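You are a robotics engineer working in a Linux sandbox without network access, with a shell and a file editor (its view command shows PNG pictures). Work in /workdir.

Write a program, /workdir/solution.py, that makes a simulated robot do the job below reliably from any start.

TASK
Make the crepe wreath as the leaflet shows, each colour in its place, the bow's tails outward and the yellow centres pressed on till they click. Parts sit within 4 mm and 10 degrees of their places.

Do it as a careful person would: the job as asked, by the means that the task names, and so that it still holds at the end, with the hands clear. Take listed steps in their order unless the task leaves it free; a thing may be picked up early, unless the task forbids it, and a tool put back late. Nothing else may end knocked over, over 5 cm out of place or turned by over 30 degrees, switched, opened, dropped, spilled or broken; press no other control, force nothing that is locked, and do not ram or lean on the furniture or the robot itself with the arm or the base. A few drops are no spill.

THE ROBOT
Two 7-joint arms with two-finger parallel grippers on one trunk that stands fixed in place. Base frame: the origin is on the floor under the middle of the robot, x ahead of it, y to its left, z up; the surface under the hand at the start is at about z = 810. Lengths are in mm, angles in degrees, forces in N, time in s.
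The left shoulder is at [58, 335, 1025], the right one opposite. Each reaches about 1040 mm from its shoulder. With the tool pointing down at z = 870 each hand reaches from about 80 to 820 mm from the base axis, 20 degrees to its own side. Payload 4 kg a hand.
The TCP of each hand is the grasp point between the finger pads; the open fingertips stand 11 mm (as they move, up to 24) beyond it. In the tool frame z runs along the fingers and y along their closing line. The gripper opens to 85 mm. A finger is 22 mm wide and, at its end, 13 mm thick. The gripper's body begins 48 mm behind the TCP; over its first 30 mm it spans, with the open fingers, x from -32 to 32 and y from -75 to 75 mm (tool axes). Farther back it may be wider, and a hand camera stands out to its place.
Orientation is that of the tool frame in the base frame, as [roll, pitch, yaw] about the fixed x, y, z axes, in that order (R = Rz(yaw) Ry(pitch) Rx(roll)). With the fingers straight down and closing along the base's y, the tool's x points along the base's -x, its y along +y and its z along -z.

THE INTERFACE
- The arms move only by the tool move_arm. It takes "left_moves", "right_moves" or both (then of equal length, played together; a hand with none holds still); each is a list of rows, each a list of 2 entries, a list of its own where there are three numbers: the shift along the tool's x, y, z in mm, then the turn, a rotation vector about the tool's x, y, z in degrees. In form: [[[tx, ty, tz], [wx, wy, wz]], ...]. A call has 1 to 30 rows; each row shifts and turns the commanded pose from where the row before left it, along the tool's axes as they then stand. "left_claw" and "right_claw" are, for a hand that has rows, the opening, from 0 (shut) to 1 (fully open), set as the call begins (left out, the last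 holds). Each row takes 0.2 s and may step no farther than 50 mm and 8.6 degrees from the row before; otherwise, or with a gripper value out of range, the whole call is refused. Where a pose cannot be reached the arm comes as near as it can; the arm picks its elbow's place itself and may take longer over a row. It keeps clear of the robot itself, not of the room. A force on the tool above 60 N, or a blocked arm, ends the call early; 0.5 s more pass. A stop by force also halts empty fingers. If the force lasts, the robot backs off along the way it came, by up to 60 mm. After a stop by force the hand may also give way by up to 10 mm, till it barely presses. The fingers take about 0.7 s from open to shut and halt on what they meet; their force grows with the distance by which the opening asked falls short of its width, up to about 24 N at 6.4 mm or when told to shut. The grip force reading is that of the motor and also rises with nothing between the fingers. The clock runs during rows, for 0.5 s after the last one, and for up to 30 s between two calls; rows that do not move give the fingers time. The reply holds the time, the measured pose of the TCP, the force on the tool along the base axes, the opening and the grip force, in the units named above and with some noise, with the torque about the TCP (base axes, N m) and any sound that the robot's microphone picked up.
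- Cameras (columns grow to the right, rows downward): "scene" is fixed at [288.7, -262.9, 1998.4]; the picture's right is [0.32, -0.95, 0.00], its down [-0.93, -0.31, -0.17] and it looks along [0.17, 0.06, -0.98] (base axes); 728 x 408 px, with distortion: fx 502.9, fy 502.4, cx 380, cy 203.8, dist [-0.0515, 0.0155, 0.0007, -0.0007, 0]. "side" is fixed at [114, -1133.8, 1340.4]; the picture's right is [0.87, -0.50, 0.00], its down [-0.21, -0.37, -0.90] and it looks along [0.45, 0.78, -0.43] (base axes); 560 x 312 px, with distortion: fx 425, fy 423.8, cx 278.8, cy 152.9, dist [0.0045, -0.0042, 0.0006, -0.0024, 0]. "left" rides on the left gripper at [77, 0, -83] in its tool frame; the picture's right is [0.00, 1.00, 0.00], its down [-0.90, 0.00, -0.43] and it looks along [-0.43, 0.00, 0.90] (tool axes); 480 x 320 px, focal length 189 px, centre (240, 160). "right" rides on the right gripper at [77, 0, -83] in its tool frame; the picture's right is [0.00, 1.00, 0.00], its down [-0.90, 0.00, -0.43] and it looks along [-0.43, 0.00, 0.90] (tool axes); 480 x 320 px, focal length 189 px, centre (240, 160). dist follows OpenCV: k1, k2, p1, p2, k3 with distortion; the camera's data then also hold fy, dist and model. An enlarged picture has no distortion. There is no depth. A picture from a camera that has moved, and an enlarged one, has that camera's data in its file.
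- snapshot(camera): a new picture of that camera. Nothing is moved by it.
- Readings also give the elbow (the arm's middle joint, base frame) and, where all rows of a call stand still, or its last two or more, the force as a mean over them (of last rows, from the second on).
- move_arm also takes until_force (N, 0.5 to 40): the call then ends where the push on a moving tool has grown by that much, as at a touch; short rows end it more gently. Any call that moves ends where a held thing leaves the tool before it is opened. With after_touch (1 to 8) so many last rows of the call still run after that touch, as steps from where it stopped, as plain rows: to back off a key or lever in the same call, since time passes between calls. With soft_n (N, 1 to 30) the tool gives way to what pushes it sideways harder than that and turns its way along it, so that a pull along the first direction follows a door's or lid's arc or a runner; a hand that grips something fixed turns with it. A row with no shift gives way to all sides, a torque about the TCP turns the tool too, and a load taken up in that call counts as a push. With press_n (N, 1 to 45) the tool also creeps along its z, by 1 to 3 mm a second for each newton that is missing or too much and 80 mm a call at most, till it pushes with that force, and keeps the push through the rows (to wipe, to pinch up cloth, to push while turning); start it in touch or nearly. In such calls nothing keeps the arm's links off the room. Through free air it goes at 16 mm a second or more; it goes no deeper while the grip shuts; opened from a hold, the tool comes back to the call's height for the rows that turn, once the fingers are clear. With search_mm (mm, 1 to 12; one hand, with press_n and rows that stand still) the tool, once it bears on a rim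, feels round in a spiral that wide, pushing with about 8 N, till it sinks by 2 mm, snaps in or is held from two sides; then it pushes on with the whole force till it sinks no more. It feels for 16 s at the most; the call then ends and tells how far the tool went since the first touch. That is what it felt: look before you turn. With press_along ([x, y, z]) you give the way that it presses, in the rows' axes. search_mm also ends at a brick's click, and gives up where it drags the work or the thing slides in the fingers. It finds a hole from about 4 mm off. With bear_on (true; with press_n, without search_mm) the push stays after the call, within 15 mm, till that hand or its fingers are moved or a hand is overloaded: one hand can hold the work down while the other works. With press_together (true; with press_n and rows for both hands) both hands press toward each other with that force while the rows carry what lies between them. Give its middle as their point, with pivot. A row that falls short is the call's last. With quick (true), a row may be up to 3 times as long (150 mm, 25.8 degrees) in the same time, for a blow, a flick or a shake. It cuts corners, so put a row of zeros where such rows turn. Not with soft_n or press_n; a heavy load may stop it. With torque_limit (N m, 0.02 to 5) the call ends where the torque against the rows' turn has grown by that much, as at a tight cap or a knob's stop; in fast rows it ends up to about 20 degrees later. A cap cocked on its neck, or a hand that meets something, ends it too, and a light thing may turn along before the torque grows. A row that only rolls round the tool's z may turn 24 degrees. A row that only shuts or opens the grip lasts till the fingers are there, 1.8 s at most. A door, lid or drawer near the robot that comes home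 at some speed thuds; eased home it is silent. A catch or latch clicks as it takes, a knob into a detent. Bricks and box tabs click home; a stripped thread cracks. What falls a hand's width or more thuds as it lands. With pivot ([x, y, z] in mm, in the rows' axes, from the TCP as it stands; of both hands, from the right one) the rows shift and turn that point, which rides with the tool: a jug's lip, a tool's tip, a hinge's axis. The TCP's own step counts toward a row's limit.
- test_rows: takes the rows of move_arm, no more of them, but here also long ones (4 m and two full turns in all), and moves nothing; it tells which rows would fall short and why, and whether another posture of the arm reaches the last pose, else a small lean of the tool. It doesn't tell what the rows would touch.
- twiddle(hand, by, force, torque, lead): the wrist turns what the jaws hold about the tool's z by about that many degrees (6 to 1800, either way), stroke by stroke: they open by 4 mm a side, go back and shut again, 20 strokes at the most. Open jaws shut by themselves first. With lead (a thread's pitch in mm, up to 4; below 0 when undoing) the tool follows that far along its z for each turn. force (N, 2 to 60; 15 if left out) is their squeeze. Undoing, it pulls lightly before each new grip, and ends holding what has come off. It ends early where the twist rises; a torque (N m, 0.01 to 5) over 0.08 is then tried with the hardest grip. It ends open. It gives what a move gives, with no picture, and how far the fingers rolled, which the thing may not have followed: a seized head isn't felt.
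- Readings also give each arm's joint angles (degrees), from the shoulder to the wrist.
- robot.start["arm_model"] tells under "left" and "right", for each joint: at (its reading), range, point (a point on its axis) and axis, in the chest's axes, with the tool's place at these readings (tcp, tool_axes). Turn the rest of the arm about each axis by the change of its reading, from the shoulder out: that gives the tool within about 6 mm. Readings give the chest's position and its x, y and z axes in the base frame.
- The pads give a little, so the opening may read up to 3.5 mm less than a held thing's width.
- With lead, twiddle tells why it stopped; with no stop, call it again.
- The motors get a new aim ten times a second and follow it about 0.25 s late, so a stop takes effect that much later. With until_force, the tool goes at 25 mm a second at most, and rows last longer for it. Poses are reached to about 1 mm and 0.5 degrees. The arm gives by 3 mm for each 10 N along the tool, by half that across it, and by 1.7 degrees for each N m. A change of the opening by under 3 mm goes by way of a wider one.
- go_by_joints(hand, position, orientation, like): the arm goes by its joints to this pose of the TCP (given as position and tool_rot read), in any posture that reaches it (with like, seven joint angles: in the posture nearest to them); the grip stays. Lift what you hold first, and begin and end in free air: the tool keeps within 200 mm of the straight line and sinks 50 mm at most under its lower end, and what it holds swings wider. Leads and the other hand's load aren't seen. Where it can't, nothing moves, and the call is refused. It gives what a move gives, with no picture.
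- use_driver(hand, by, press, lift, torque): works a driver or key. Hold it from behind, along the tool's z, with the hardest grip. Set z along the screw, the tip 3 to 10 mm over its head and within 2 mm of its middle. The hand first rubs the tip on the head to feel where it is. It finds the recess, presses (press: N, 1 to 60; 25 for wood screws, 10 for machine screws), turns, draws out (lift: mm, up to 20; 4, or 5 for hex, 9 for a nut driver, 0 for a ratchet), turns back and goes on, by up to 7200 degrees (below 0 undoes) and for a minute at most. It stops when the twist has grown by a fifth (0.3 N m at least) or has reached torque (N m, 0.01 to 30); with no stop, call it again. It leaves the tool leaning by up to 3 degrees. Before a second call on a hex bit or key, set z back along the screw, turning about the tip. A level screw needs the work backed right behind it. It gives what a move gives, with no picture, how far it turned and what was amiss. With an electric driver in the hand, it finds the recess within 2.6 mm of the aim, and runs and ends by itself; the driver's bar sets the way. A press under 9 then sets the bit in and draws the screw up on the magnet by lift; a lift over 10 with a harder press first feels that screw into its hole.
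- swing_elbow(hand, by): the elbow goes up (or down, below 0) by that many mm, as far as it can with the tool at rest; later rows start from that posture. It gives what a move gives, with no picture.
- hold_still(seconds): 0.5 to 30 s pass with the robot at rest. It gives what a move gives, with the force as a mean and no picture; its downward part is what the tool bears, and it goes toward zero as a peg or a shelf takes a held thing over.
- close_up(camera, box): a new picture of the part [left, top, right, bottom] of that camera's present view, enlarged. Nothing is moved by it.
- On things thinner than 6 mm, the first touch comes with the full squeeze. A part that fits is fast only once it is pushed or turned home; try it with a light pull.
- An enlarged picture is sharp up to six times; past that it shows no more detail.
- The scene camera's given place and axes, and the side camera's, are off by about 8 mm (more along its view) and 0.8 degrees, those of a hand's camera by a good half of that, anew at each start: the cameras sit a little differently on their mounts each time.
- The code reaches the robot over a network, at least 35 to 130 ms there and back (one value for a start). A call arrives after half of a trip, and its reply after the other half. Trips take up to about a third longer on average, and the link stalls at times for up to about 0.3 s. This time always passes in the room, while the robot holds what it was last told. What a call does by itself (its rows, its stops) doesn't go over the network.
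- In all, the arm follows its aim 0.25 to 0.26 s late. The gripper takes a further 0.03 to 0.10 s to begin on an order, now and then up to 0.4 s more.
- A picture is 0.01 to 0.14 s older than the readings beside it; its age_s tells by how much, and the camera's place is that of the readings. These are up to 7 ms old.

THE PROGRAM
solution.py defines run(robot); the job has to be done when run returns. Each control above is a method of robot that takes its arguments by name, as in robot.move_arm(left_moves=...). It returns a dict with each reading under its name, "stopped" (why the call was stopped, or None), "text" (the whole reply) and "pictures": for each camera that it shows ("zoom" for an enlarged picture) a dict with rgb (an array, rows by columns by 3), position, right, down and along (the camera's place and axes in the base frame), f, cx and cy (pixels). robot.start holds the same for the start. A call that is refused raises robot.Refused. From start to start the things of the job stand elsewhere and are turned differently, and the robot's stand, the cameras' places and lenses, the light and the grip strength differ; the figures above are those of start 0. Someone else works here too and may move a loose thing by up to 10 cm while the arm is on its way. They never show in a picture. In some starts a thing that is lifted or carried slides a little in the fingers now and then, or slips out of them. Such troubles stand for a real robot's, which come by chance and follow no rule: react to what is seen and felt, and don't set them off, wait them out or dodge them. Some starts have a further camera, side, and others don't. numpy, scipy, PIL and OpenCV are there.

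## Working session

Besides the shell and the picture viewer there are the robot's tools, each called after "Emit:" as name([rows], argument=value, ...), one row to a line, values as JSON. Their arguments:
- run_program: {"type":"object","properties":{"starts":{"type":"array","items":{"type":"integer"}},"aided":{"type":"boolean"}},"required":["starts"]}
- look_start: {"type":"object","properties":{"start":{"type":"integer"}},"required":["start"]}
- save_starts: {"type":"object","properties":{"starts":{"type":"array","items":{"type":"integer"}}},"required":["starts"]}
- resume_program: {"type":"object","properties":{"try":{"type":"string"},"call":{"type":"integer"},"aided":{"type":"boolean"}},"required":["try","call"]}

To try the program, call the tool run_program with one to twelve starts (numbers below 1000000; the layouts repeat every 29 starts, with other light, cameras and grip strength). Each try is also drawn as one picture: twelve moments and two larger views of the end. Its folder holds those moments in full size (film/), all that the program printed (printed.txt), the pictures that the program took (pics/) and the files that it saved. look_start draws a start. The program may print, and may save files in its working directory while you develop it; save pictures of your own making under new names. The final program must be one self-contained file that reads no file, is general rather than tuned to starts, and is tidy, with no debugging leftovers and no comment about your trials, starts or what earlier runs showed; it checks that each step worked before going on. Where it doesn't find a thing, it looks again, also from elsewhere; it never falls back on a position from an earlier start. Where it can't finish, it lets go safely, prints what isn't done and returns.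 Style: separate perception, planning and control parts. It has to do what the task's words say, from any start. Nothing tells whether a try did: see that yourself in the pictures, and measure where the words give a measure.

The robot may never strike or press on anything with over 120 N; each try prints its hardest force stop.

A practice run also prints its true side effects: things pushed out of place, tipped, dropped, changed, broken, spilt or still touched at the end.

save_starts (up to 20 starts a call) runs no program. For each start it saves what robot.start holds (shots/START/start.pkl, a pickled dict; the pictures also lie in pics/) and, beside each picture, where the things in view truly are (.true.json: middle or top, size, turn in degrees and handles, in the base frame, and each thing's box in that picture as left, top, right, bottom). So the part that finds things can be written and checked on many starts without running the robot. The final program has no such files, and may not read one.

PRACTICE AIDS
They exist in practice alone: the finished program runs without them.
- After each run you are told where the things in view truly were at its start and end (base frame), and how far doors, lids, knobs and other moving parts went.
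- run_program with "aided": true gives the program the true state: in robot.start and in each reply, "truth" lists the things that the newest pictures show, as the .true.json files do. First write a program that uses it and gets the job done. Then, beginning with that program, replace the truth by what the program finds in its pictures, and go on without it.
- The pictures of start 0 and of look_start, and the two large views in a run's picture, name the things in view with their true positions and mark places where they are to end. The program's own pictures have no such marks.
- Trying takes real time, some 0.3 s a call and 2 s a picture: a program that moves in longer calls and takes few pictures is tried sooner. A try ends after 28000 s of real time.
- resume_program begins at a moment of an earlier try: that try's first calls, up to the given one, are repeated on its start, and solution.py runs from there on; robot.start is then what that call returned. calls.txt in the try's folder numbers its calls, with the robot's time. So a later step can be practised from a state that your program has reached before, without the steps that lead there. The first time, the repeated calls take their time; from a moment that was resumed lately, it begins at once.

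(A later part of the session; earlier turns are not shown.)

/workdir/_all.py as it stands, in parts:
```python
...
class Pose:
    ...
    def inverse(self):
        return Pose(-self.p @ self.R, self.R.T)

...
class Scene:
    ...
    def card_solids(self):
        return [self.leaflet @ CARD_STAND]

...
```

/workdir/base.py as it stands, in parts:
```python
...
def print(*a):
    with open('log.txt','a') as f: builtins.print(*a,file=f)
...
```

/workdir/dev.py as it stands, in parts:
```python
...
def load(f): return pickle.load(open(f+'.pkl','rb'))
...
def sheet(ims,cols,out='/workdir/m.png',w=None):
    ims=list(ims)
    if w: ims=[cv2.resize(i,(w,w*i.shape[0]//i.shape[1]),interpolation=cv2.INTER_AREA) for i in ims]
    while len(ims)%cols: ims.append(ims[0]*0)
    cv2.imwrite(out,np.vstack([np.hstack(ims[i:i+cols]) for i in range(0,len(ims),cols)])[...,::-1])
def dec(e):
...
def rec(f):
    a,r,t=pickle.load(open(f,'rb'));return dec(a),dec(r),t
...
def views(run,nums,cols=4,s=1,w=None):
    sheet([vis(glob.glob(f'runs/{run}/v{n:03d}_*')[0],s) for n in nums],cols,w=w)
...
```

Emit:
run_program(starts=[27,28,49,52,101,3])

```text
start 27: the program ran to its end; ended at 1602 s after 808 calls; force stops 0; side effects: none; picture: runs/015_start27/film.png
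truly, at the start (base frame, mm): wreath ring middle [558.0, -250.0, 832.0], turned -90.0 degrees; leaf pair middle [344.0, -467.0, 814.0], turned -21.0 degrees; pink crepe bloom middle [372.0, -210.0, 816.0], turned -77.0 degrees; leaf pair middle [371.0, -613.0, 814.0], turned -64.0 degrees; white crepe bloom middle [444.0, 98.0, 816.0], turned -18.0 degrees; leaf pair middle [597.0, -471.0, 814.0], turned -87.0 degrees; orange crepe bloom middle [574.0, 17.0, 816.0], turned -158.0 degrees; leaf pair middle [422.0, -761.0, 814.0], turned 168.0 degrees; pink crepe bloom middle [701.0, 166.0, 816.0], turned -176.0 degrees; leaf pair middle [504.0, -605.0, 814.0], turned -31.0 degrees; white crepe bloom middle [420.0, -48.0, 816.0], turned -110.0 degrees; leaf pair middle [564.0, -733.0, 814.0], turned 93.0 degrees; orange crepe bloom middle [676.0, 272.0, 816.0], turned 114.0 degrees; crepe bow middle [760.0, -517.0, 820.0], turned -4.0 degrees; small flower centre middle [665.0, -43.0, 817.0], turned -119.0 degrees; small flower centre middle [573.0, 140.0, 817.0], turned 157.0 degrees
truly, at the end (base frame, mm): wreath ring middle [560.0, -249.0, 832.0], turned -90.0 degrees; leaf pair middle [650.0, -207.0, 828.0], turned 27.0 degrees; pink crepe bloom middle [496.0, -327.0, 839.0], turned -90.0 degrees; leaf pair middle [650.0, -293.0, 828.0], turned -26.0 degrees; white crepe bloom middle [581.0, -347.0, 839.0], turned -87.0 degrees; leaf pair middle [581.0, -347.0, 828.0], turned -78.0 degrees; orange crepe bloom middle [649.0, -293.0, 839.0], turned -137.0 degrees; leaf pair middle [583.0, -152.0, 828.0], turned -103.0 degrees; pink crepe bloom middle [650.0, -207.0, 839.0], turned 180.0 degrees; leaf pair middle [497.0, -326.0, 828.0], turned 51.0 degrees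; white crepe bloom middle [583.0, -152.0, 839.0], turned -134.0 degrees; leaf pair middle [498.0, -170.0, 828.0], turned 127.0 degrees; orange crepe bloom middle [498.0, -171.0, 839.0], turned 90.0 degrees; crepe bow middle [440.0, -248.0, 834.0], turned 180.0 degrees; small flower centre middle [498.0, -170.0, 853.0], turned -123.0 degrees; small flower centre middle [583.0, -152.0, 853.0], turned 125.0 degrees
dev: mounted 19 real 2052 cpu 615 199:sight_load; 273:sight_peg; 286:sight_peg; 299:sight_peg; 312:sight_peg; 324:sight_peg; 337:sight_peg; 342:the leaf pair did not go on; 376:sight_peg; 390:sight_peg; 403:sight_peg; 414:sight_peg; 427:sight_peg; 440:sight_peg; 444:the leaf pair did not go on; 478:sight_peg; 491:sight_load; 491:sight_peg; 505:sight_peg; 521:sight_peg; 535:sight_peg; 548:sight_peg; 555:the leaf pair did not go on; 689:sight_peg; 702:sight_peg; 715:sight_peg; 728:sight_peg; 741:sight_peg; 753:sight_peg; 756:the leaf pair did not go on; 791:sight_peg; 801:sight_peg; 812:sight_peg; 824:sight_peg; 835:sight_peg; 846:sight_load; 846:sight_peg; 851:the leaf pair did not go on; 887:sight_peg; 899:sight_peg; 913:sight_load; 913:sight_peg; 927:sight_peg; 941:sight_load; 941:sight_peg; 956:sight_load; 995:sight_load; 1140:the orange bloom slipped; 1445:inspect; 1494:inspect; 1561:sight_load

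start 28: the program ran to its end; ended at 892 s after 519 calls; force stops 0; side effects: none; picture: runs/015_start28/film.png
truly, at the start (base frame, mm): wreath ring middle [566.0, -214.0, 832.0], turned -102.0 degrees; leaf pair middle [308.0, -622.0, 814.0], turned -126.0 degrees; pink crepe bloom middle [567.0, -1.0, 816.0], turned -51.0 degrees; leaf pair middle [314.0, -296.0, 814.0], turned 5.0 degrees; white crepe bloom middle [338.0, 89.0, 816.0], turned -167.0 degrees; leaf pair middle [791.0, -504.0, 814.0], turned 81.0 degrees; orange crepe bloom middle [668.0, 304.0, 816.0], turned -87.0 degrees; leaf pair middle [463.0, -596.0, 814.0], turned 119.0 degrees; pink crepe bloom middle [536.0, 108.0, 816.0], turned 13.0 degrees; leaf pair middle [240.0, -413.0, 814.0], turned -11.0 degrees; white crepe bloom middle [692.0, 135.0, 816.0], turned 162.0 degrees; leaf pair middle [572.0, -575.0, 814.0], turned 111.0 degrees; orange crepe bloom middle [329.0, -171.0, 816.0], turned 141.0 degrees; crepe bow middle [587.0, -450.0, 820.0], turned 167.0 degrees; small flower centre middle [573.0, 256.0, 817.0], turned 173.0 degrees; small flower centre middle [329.0, -61.0, 817.0], turned -25.0 degrees
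truly, at the end (base frame, mm): wreath ring middle [569.0, -215.0, 832.0], turned -102.0 degrees; leaf pair middle [571.0, -315.0, 828.0], turned -89.0 degrees; pink crepe bloom middle [492.0, -279.0, 839.0], turned -56.0 degrees; leaf pair middle [611.0, -125.0, 828.0], turned 65.0 degrees; white crepe bloom middle [571.0, -315.0, 839.0], turned 124.0 degrees; leaf pair middle [666.0, -191.0, 828.0], turned -166.0 degrees; orange crepe bloom middle [523.0, -126.0, 839.0], turned -147.0 degrees; leaf pair middle [492.0, -279.0, 828.0], turned -140.0 degrees; pink crepe bloom middle [666.0, -191.0, 839.0], turned -11.0 degrees; leaf pair middle [524.0, -127.0, 828.0], turned -64.0 degrees; white crepe bloom middle [610.0, -125.0, 839.0], turned 123.0 degrees; leaf pair middle [649.0, -276.0, 828.0], turned 142.0 degrees; orange crepe bloom middle [648.0, -276.0, 839.0], turned 123.0 degrees; crepe bow middle [451.0, -191.0, 834.0], turned 169.0 degrees; small flower centre middle [524.0, -126.0, 853.0], turned 135.0 degrees; small flower centre middle [571.0, -315.0, 853.0], turned -70.0 degrees
dev: mounted 19 real 1079 cpu 192 100:sight_load; 143:sight_load; 341:the fingers missed the leaf pair; 346:the leaf pair has been moved

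start 49: the program ran to its end; ended at 866 s after 502 calls; force stops 0; side effects: none; picture: runs/015_start49/film.png
truly, at the start (base frame, mm): wreath ring middle [658.0, -200.0, 832.0], turned -90.0 degrees; leaf pair middle [530.0, -368.0, 814.0], turned 178.0 degrees; pink crepe bloom middle [773.0, -19.0, 816.0], turned -11.0 degrees; leaf pair middle [444.0, -206.0, 814.0], turned -179.0 degrees; white crepe bloom middle [643.0, 235.0, 816.0], turned -60.0 degrees; leaf pair middle [665.0, -401.0, 814.0], turned 112.0 degrees; orange crepe bloom middle [887.0, 134.0, 816.0], turned 9.0 degrees; leaf pair middle [600.0, -683.0, 814.0], turned -92.0 degrees; pink crepe bloom middle [663.0, 111.0, 816.0], turned 75.0 degrees; leaf pair middle [794.0, -670.0, 814.0], turned -163.0 degrees; white crepe bloom middle [476.0, -49.0, 816.0], turned -76.0 degrees; leaf pair middle [479.0, -664.0, 814.0], turned 149.0 degrees; orange crepe bloom middle [630.0, -23.0, 816.0], turned 10.0 degrees; crepe bow middle [455.0, -517.0, 820.0], turned -93.0 degrees; small flower centre middle [410.0, 103.0, 817.0], turned -19.0 degrees; small flower centre middle [376.0, 35.0, 817.0], turned 30.0 degrees
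truly, at the end (base frame, mm): wreath ring middle [661.0, -200.0, 832.0], turned -91.0 degrees; leaf pair middle [598.0, -277.0, 828.0], turned -129.0 degrees; pink crepe bloom middle [752.0, -158.0, 839.0], turned -1.0 degrees; leaf pair middle [752.0, -158.0, 828.0], turned -155.0 degrees; white crepe bloom middle [685.0, -103.0, 839.0], turned -92.0 degrees; leaf pair middle [683.0, -298.0, 828.0], turned 101.0 degrees; orange crepe bloom middle [600.0, -122.0, 839.0], turned 0.0 degrees; leaf pair middle [685.0, -103.0, 828.0], turned -104.0 degrees; pink crepe bloom middle [598.0, -278.0, 839.0], turned 44.0 degrees; leaf pair middle [600.0, -122.0, 828.0], turned -52.0 degrees; white crepe bloom middle [683.0, -298.0, 839.0], turned -92.0 degrees; leaf pair middle [751.0, -245.0, 828.0], turned 154.0 degrees; orange crepe bloom middle [751.0, -245.0, 839.0], turned -1.0 degrees; crepe bow middle [541.0, -199.0, 834.0], turned 179.0 degrees; small flower centre middle [751.0, -245.0, 853.0], turned -64.0 degrees; small flower centre middle [682.0, -298.0, 853.0], turned -18.0 degrees
dev: mounted 19 real 1057 cpu 192 337:sight_load; 562:sight_load

start 52: the program ran to its end; ended at 877 s after 528 calls; force stops 0; side effects: none; picture: runs/015_start52/film.png
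truly, at the start (base frame, mm): wreath ring middle [608.0, -200.0, 832.0], turned -90.0 degrees; leaf pair middle [607.0, -748.0, 814.0], turned 167.0 degrees; pink crepe bloom middle [603.0, 61.0, 816.0], turned -99.0 degrees; leaf pair middle [406.0, -163.0, 814.0], turned 94.0 degrees; white crepe bloom middle [494.0, 130.0, 816.0], turned 174.0 degrees; leaf pair middle [640.0, -461.0, 814.0], turned 117.0 degrees; orange crepe bloom middle [821.0, 125.0, 816.0], turned 106.0 degrees; leaf pair middle [334.0, -231.0, 814.0], turned 81.0 degrees; pink crepe bloom middle [769.0, 308.0, 816.0], turned -60.0 degrees; leaf pair middle [414.0, -616.0, 814.0], turned 109.0 degrees; white crepe bloom middle [711.0, -10.0, 816.0], turned 71.0 degrees; leaf pair middle [635.0, -647.0, 814.0], turned -150.0 degrees; orange crepe bloom middle [499.0, 29.0, 816.0], turned -67.0 degrees; crepe bow middle [870.0, -627.0, 820.0], turned 68.0 degrees; small flower centre middle [727.0, 99.0, 817.0], turned -124.0 degrees; small flower centre middle [463.0, 208.0, 817.0], turned -153.0 degrees
truly, at the end (base frame, mm): wreath ring middle [610.0, -200.0, 832.0], turned -89.0 degrees; leaf pair middle [700.0, -155.0, 828.0], turned -154.0 degrees; pink crepe bloom middle [549.0, -279.0, 839.0], turned -135.0 degrees; leaf pair middle [549.0, -279.0, 828.0], turned 52.0 degrees; white crepe bloom middle [634.0, -297.0, 839.0], turned 135.0 degrees; leaf pair middle [634.0, -297.0, 828.0], turned 102.0 degrees; orange crepe bloom middle [547.0, -122.0, 839.0], turned 92.0 degrees; leaf pair middle [632.0, -102.0, 828.0], turned 78.0 degrees; pink crepe bloom middle [700.0, -155.0, 839.0], turned -89.0 degrees; leaf pair middle [701.0, -242.0, 828.0], turned 155.0 degrees;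 white crepe bloom middle [632.0, -102.0, 839.0], turned 45.0 degrees; leaf pair middle [547.0, -122.0, 828.0], turned -50.0 degrees; orange crepe bloom middle [701.0, -242.0, 839.0], turned -91.0 degrees; crepe bow middle [490.0, -201.0, 834.0], turned -180.0 degrees; small flower centre middle [547.0, -122.0, 853.0], turned -144.0 degrees; small flower centre middle [700.0, -155.0, 853.0], turned 156.0 degrees
dev: mounted 19 real 1053 cpu 201 138:the fingers missed the leaf pair; 144:the leaf pair has been moved; 390:sight_load; 539:sight_load

start 101: the program ran to its end; ended at 909 s after 544 calls; force stops 0; side effects: none; picture: runs/015_start101/film.png
truly, at the start (base frame, mm): wreath ring middle [660.0, -179.0, 832.0], turned 0.0 degrees; leaf pair middle [478.0, -442.0, 814.0], turned 66.0 degrees; pink crepe bloom middle [608.0, 290.0, 816.0], turned 65.0 degrees; leaf pair middle [572.0, -403.0, 814.0], turned -107.0 degrees; white crepe bloom middle [541.0, 164.0, 816.0], turned -12.0 degrees; leaf pair middle [668.0, -417.0, 814.0], turned 75.0 degrees; orange crepe bloom middle [743.0, 106.0, 816.0], turned 23.0 degrees; leaf pair middle [584.0, -563.0, 814.0], turned 17.0 degrees; pink crepe bloom middle [464.0, -135.0, 816.0], turned -5.0 degrees; leaf pair middle [479.0, -643.0, 814.0], turned 3.0 degrees; white crepe bloom middle [688.0, 1.0, 816.0], turned -173.0 degrees; leaf pair middle [947.0, -421.0, 814.0], turned 71.0 degrees; orange crepe bloom middle [561.0, 50.0, 816.0], turned -111.0 degrees; crepe bow middle [756.0, -365.0, 820.0], turned 177.0 degrees; small flower centre middle [720.0, 215.0, 817.0], turned 40.0 degrees; small flower centre middle [612.0, 203.0, 817.0], turned -74.0 degrees
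truly, at the end (base frame, mm): wreath ring middle [664.0, -179.0, 832.0], turned 0.0 degrees; leaf pair middle [707.0, -89.0, 828.0], turned 63.0 degrees; pink crepe bloom middle [621.0, -89.0, 839.0], turned 45.0 degrees; leaf pair middle [567.0, -156.0, 828.0], turned -13.0 degrees; white crepe bloom middle [761.0, -157.0, 839.0], turned -46.0 degrees; leaf pair middle [620.0, -89.0, 828.0], turned 116.0 degrees; orange crepe bloom middle [585.0, -241.0, 839.0], turned -1.0 degrees; leaf pair middle [761.0, -157.0, 828.0], turned 13.0 degrees; pink crepe bloom middle [742.0, -242.0, 839.0], turned -45.0 degrees; leaf pair middle [742.0, -242.0, 828.0], turned -39.0 degrees; white crepe bloom middle [567.0, -156.0, 839.0], turned 180.0 degrees; leaf pair middle [585.0, -241.0, 828.0], turned -142.0 degrees; orange crepe bloom middle [708.0, -89.0, 839.0], turned -135.0 degrees; crepe bow middle [663.0, -298.0, 834.0], turned -91.0 degrees; small flower centre middle [566.0, -156.0, 853.0], turned 10.0 degrees; small flower centre middle [621.0, -89.0, 853.0], turned -93.0 degrees
dev: mounted 19 real 1082 cpu 194 396:sight_load; 472:sight_load; 564:sight_load

start 3: the program ran to its end; ended at 820 s after 483 calls; force stops 0; side effects: none; picture: runs/015_start3/film.png
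truly, at the start (base frame, mm): wreath ring middle [436.0, -181.0, 832.0], turned 8.0 degrees; leaf pair middle [508.0, -385.0, 814.0], turned 6.0 degrees; pink crepe bloom middle [320.0, 28.0, 816.0], turned 167.0 degrees; leaf pair middle [618.0, -84.0, 814.0], turned 92.0 degrees; white crepe bloom middle [477.0, 216.0, 816.0], turned 76.0 degrees; leaf pair middle [331.0, -440.0, 814.0], turned -105.0 degrees; orange crepe bloom middle [625.0, 52.0, 816.0], turned 35.0 degrees; leaf pair middle [358.0, -572.0, 814.0], turned 51.0 degrees; pink crepe bloom middle [520.0, 346.0, 816.0], turned 78.0 degrees; leaf pair middle [546.0, -491.0, 814.0], turned -136.0 degrees; white crepe bloom middle [689.0, 284.0, 816.0], turned 0.0 degrees; leaf pair middle [643.0, -219.0, 814.0], turned -72.0 degrees; orange crepe bloom middle [475.0, 40.0, 816.0], turned 83.0 degrees; crepe bow middle [862.0, -430.0, 820.0], turned 5.0 degrees; small flower centre middle [446.0, 292.0, 817.0], turned 164.0 degrees; small flower centre middle [687.0, 212.0, 817.0], turned -164.0 degrees
truly, at the end (base frame, mm): wreath ring middle [437.0, -183.0, 832.0], turned 9.0 degrees; leaf pair middle [523.0, -232.0, 828.0], turned -30.0 degrees; pink crepe bloom middle [523.0, -232.0, 839.0], turned 143.0 degrees; leaf pair middle [466.0, -87.0, 828.0], turned 74.0 degrees; white crepe bloom middle [530.0, -146.0, 839.0], turned 54.0 degrees; leaf pair middle [369.0, -256.0, 828.0], turned -132.0 degrees; orange crepe bloom middle [466.0, -87.0, 839.0], turned 11.0 degrees; leaf pair middle [337.0, -175.0, 828.0], turned 175.0 degrees; pink crepe bloom middle [381.0, -100.0, 839.0], turned 7.0 degrees; leaf pair middle [530.0, -146.0, 828.0], turned -158.0 degrees; white crepe bloom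 middle [337.0, -175.0, 839.0], turned -36.0 degrees; leaf pair middle [381.0, -100.0, 828.0], turned -56.0 degrees; orange crepe bloom middle [368.0, -256.0, 839.0], turned 53.0 degrees; crepe bow middle [454.0, -301.0, 834.0], turned -82.0 degrees; small flower centre middle [466.0, -87.0, 853.0], turned 117.0 degrees; small flower centre middle [530.0, -146.0, 853.0], turned 172.0 degrees
dev: mounted 19 real 992 cpu 186 204:sight_load
```

```bash
cd /workdir; grep -v '#' runs/015_start27/log.txt | awk '$1>255 && $1<345' | cut -c1-170 | head -70; grep -v '#' runs/015_start27/log.txt | grep -E 'fit_peg|mount ' | awk '{print $1,$2,$(NF-1),$NF}' | tr '\n' ';'
```

```text
256 > confirm (right leaf pair 3) 
256 > inspect (right leaf pair 3) 
256    v049 fit_peg ([ 558.3 -249.9  810. ] y179.6 0.90 0.93)
256    v050 fit_lying ([ 648.3 -293.7  824. ] y-25.8 0.82)
256 < inspect True
256 > advance (leaf pair 4) 
256 > pick ((lea[ 561 -733]:0.95 lea[ 421 -760]:0.94 lea[ 345 -470]:0.88) 4) 
256    plan c0.4 right lea[ 345 -470]:0.88 g195 [ 345.3 -470.7  836.7  360.     0. ] None
260 > examine (right lea[ 345 -470]:0.88) 
260    v051 find_parts (lea[ 345 -467]:0.85 yel[ 460 -420]:0.85)
260    v052 fit_lying ([ 344.2 -467.5  810. ] y158.9 1.00)
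260    v053 looks_tumbled False
260 < examine lea[ 344 -467]:1.00
260    plan c0.4 right lea[ 344 -467]:1.00 g195 [ 344.2 -467.5  836.7  353.9    0. ] None
263 > take (right lea[ 344 -467]:1.00  [ 344.2 -467.5  836.7  353.9    0. ]) 
269    v054 fit_lying ([ 343.8 -467.5  810. ] y160.3 0.71)
269 < pick (right None)
269 > mount (right 4) 
269 > sight_peg (right 4) 
273 > sight_load (right ) 
273    v055 fit_held ([-1.   0.1 25.9] r[-20.9 178.7  -0. ] 0.88)
273 < sight_load True
273    v056 fit_peg ([ 557.6 -250.1  810. ] y179.7 0.97 0.00)
273 < sight_peg False
273 > find_wreath (right) 
276    v057 spot_wreath (0.84 [ 557.3 -248.   810. ] y180.0)
276    v058 fit_wreath ([ 557.1 -250.2  810. ] y179.9 0.91)
276 > sight_peg (right 4) 
286 > sight_load (right ) 
286    v059 fit_held ([-1.   0.1 25.9] r[-20.9 178.7  -0. ] 0.91)
286 < sight_load True
286    v060 fit_peg ([ 557.5 -250.   810. ] y179.7 0.96 0.00)
286 < sight_peg False
286 > find_wreath (right) 
289    v061 spot_wreath (0.82 [ 559.8 -251.1  810. ] y180.0)
289    v062 fit_wreath ([ 557.8 -250.6  810. ] y179.9 0.91)
289 > sight_peg (right 4) 
299 > sight_load (right ) 
299    v063 fit_held ([-1.   0.1 25.9] r[-20.9 178.7  -0. ] 0.84)
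299 < sight_load True
299    v064 fit_peg ([ 557.8 -250.4  810. ] y179.9 0.97 0.00)
299 < sight_peg False
299 > find_wreath (right) 
302    v065 spot_wreath (0.81 [ 558.2 -251.3  810. ] y180.0)
302    v066 fit_wreath ([ 557.4 -250.1  810. ] y179.9 0.91)
302 > sight_peg (right 4) 
312 > sight_load (right ) 
312    v067 fit_held ([-1.   0.1 25.9] r[-20.9 178.7  -0. ] 0.86)
312 < sight_load True
312    v068 fit_peg ([ 557.8 -250.5  810. ] y179.6 0.96 0.00)
312 < sight_peg False
312 > find_wreath (right) 
315    v069 spot_wreath (0.85 [ 556.3 -248.5  810. ] y180.0)
315    v070 fit_wreath ([ 557.7 -250.3  810. ] y179.8 0.91)
315 > sight_peg (right 4) 
324 > sight_load (right ) 
324    v071 fit_held ([-1.   0.1 25.9] r[-20.9 178.7  -0. ] 0.90)
324 < sight_load True
324    v072 fit_peg ([ 557.9 -250.4  810. ] y179.8 0.90 0.00)
324 < sight_peg False
324 > find_wreath (right) 
327    v073 spot_wreath (0.82 [ 558.9 -252.2  810. ] y180.0)
327    v074 fit_wreath ([ 558.  -250.4  810. ] y180.0 0.90)
327 > sight_peg (right 4) 
337 > sight_load (right ) 
337    v075 fit_held ([-1.   0.1 25.9] r[-20.9 178.7  -0. ] 0.81)
337 < sight_load True
337    v076 fit_peg ([ 558.  -250.5  810. ] y179.9 0.92 0.00)
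337 < sight_peg False
337 > find_wreath (right) 
12 mount 0.9] 0.97;29 mount -0.8] 0.97;118 > (right 0);128 v020 0.88 0.77);142 v022 0.92 0.92);157 > (right 1);162 v029 0.94 0.78);183 v031 0.81 0.85);195 > (right 2);199 v038 0.85 0.84);219 v040 0.87 0.87);232 > (right 3);238 v047 0.91 0.84);256 v049 0.90 0.93);269 > (right 4);273 v056 0.97 0.00);286 v060 0.96 0.00);299 v064 0.97 0.00);312 v068 0.96 0.00);324 v072 0.90 0.00);337 v076 0.92 0.00);342 SETBACK go on;372 > (right 4);376 v084 0.82 0.00);390 v088 1.00 0.00);403 v092 1.00 0.00);414 v096 0.95 0.00);427 v100 1.00 0.00);440 v104 0.96 0.00);444 SETBACK go on;473 > (right 4);478 v112 0.92 0.00);491 v116 1.00 0.00);505 v120 0.78 0.00);521 v124 0.92 0.00);535 v128 1.00 0.00);548 v132 0.67 0.00);555 SETBACK go on;684 > (right 4);689 v145 0.96 0.00);702 v149 0.95 0.00);715 v153 0.96 0.00);728 v157 0.93 0.00);741 v161 0.96 0.00);753 v165 0.95 0.00);756 SETBACK go on;786 > (right 4);791 v173 0.72 0.00);801 v177 0.92 0.00);812 v181 1.00 0.00);824 v185 0.93 0.00);835 v189 0.96 0.00);846 v193 1.00 0.00);851 SETBACK go on;882 > (right 4);887 v201 0.95 0.00);899 v205 0.95 0.00);913 v209 1.00 0.00);927 v213 0.86 0.00);941 v217 0.94 0.00);956 v221 0.78 0.76);975 v223 0.63 0.88);989 > (right 5);995 v230 0.75 0.94);1015 v232 0.72 0.83);1029 > (right 6);1035 v239 0.94 0.82);1052 v241 0.70 0.83);1065 > (right 1);1068 v247 0.86 0.84);1086 v249 0.93 0.93);1099 > (right 2);1104 v255 0.86 0.88);1122 v257 0.51 0.42);1135 > (right 3);1182 > (right 3);1186 v270 0.76 0.88);1206 v272 0.79 0.91);1224 > (left 4);1228 v278 0.63 0.81);1248 v280 0.66 0.85);1268 > (right 5);1272 v286 0.82 0.84);1289 v288 0.56 0.60);1308 > (left 6);1314 v294 0.77 0.83);1330 v296 0.79 0.86);1354 > (right 1);1358 v303 0.91 0.94);1374 v305 0.89 0.97);1386 > (right 2);1389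 v312 0.63 0.42);1408 v314 0.52 0.50);1424 > (right 3);1429 v321 0.72 0.86);1445 v323 0.63 0.80);1448 v327 0.61 0.88);1472 > (right 4);1476 v334 0.73 0.92);1494 v336 0.53 1.00);1497 v340 0.69 0.81);1521 > (right 5);1526 v347 0.67 0.72);1541 v349 0.59 0.71);1557 > (right 6);1561 v356 0.85 0.88);1581 v358 0.87 0.94);1585 v362 0.82 0.88);1585 v364 0.85 0.97);1585 v366 0.66 0.51);1585 v368 0.74 0.87);1585 v370 0.69 0.83);1585 v372 0.67 0.71);1585 v374 0.77 0.86);
```

```bash
cd /workdir; python - <<'E'
from dev import *
views('015_start27',[56,84,116,221,257,312,323,336],4)
E
grep -n -A3 'sight_peg (right 4)' runs/015_start27/log.txt | head -8 | cut -c1-200;  grep -v '#' runs/015_start27/log.txt | grep -E 'v32[34]|v33[67]|v22[12]'
```

```text
264:269 > sight_peg (right 4) 
265-270       #145 move r 4  [ 344.4 -466.9  899.8   -6.3    0.1] F [0.1, -0.4, -0.5] w 20.5 j [-37  13 -13 122   4  44  14] 
266-273       #146 move r 11  [ 639.  -272.9  901.8   38.6    0.3] F [-0.5, 0.0, -0.6] w 20.5 j [ -6  45 -23  68  17  69  21] 
267-273 > sight_load (right ) 
--
276:276 > sight_peg (right 4) 
277-286       #151 move r 10  [ 638.1 -269.7  900.5   38.6    0.5] F [0.3, -0.4, 0.4] w 20.5 j [ -5  45 -23  68  17  68  21] 
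278-286 > sight_load (right ) 
956    v221 fit_peg ([ 557.8 -250.4  810. ] y-179.9 0.78 0.76)
959    v222 fit_held ([ 1.   0.  26.3] r[  39.4 -174.2    0.3] 0.83)
1445    v323 fit_peg ([ 558.1 -249.7  810. ] y-179.9 0.63 0.80)
1445    v324 fit_lying ([ 648.3 -292.8  846.2] y-25.6 0.00)
1494    v336 fit_peg ([ 558.4 -248.9  810. ] y179.6 0.53 1.00)
1494    v337 fit_lying ([ 648.8 -206.1  846.2] y25.3 0.00)
```

View /workdir/m.png

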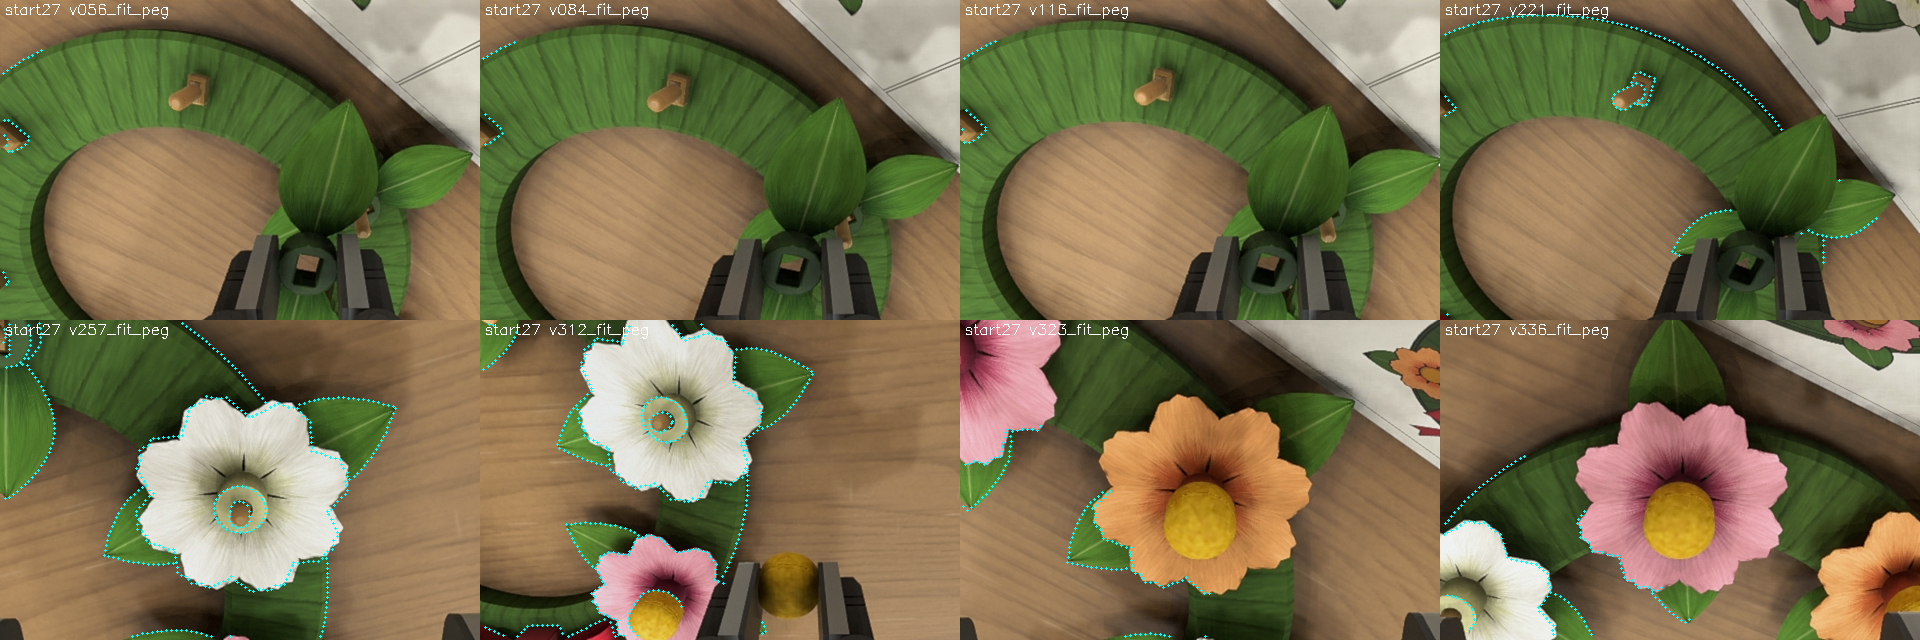

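```bash
cd /workdir; python - <<'E'
from dev import *
ims=[]
for n in (56,221,323):
    a,r,t=rec(glob.glob(f'runs/015_start27/v{n:03d}_*')[0]);v=a[0]
    ims.append((v.rgb*(0.35+0.65*v.open[...,None])).astype(np.uint8))
    sc=dec(pickle.load(open(sorted(glob.glob('runs/015_start27/scene_*'))[3],'rb')))
    print(sc.leaflet.p,sc.leaflet.yaw,v.camera.p);print(v.camera.inverse()@sc.card_solids()[0])
sheet(ims,3)
E
```

```text
[ 696. -216.  810.] -2.0 [ 702.29 -229.62  985.96]
[[ 146.07   44.7   216.16]
 [ 245.73   50.46  -71.26]
 [-176.81 -200.6    99.28]
 [ -77.15 -194.83 -188.15]
 [ 244.58  -61.43  166.75]
 [ 245.73   50.46  -71.26]
 [ -78.3  -306.73   49.86]
 [ -77.15 -194.83 -188.15]]
[ 696. -216.  810.] -2.0 [ 701.3  -220.48  983.37]
[[ 127.68   72.34  226.45]
 [ 246.46   94.89  -52.76]
 [-143.68 -219.43   87.45]
 [ -24.9  -196.88 -191.76]
 [ 244.85  -17.    185.24]
 [ 246.46   94.89  -52.76]
 [ -26.51 -308.77   46.24]
 [ -24.9  -196.88 -191.76]]
[ 696. -216.  810.] -2.0 [ 716.86 -254.7  1005.93]
[[ 129.21   20.55  227.4 ]
 [ 216.73   22.09  -64.  ]
 [-216.55 -197.43  122.4 ]
 [-129.03 -195.89 -169.  ]
 [ 216.93  -92.3   172.82]
 [ 216.73   22.09  -64.  ]
 [-128.83 -310.28   67.82]
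 [-129.03 -195.89 -169.  ]]
```

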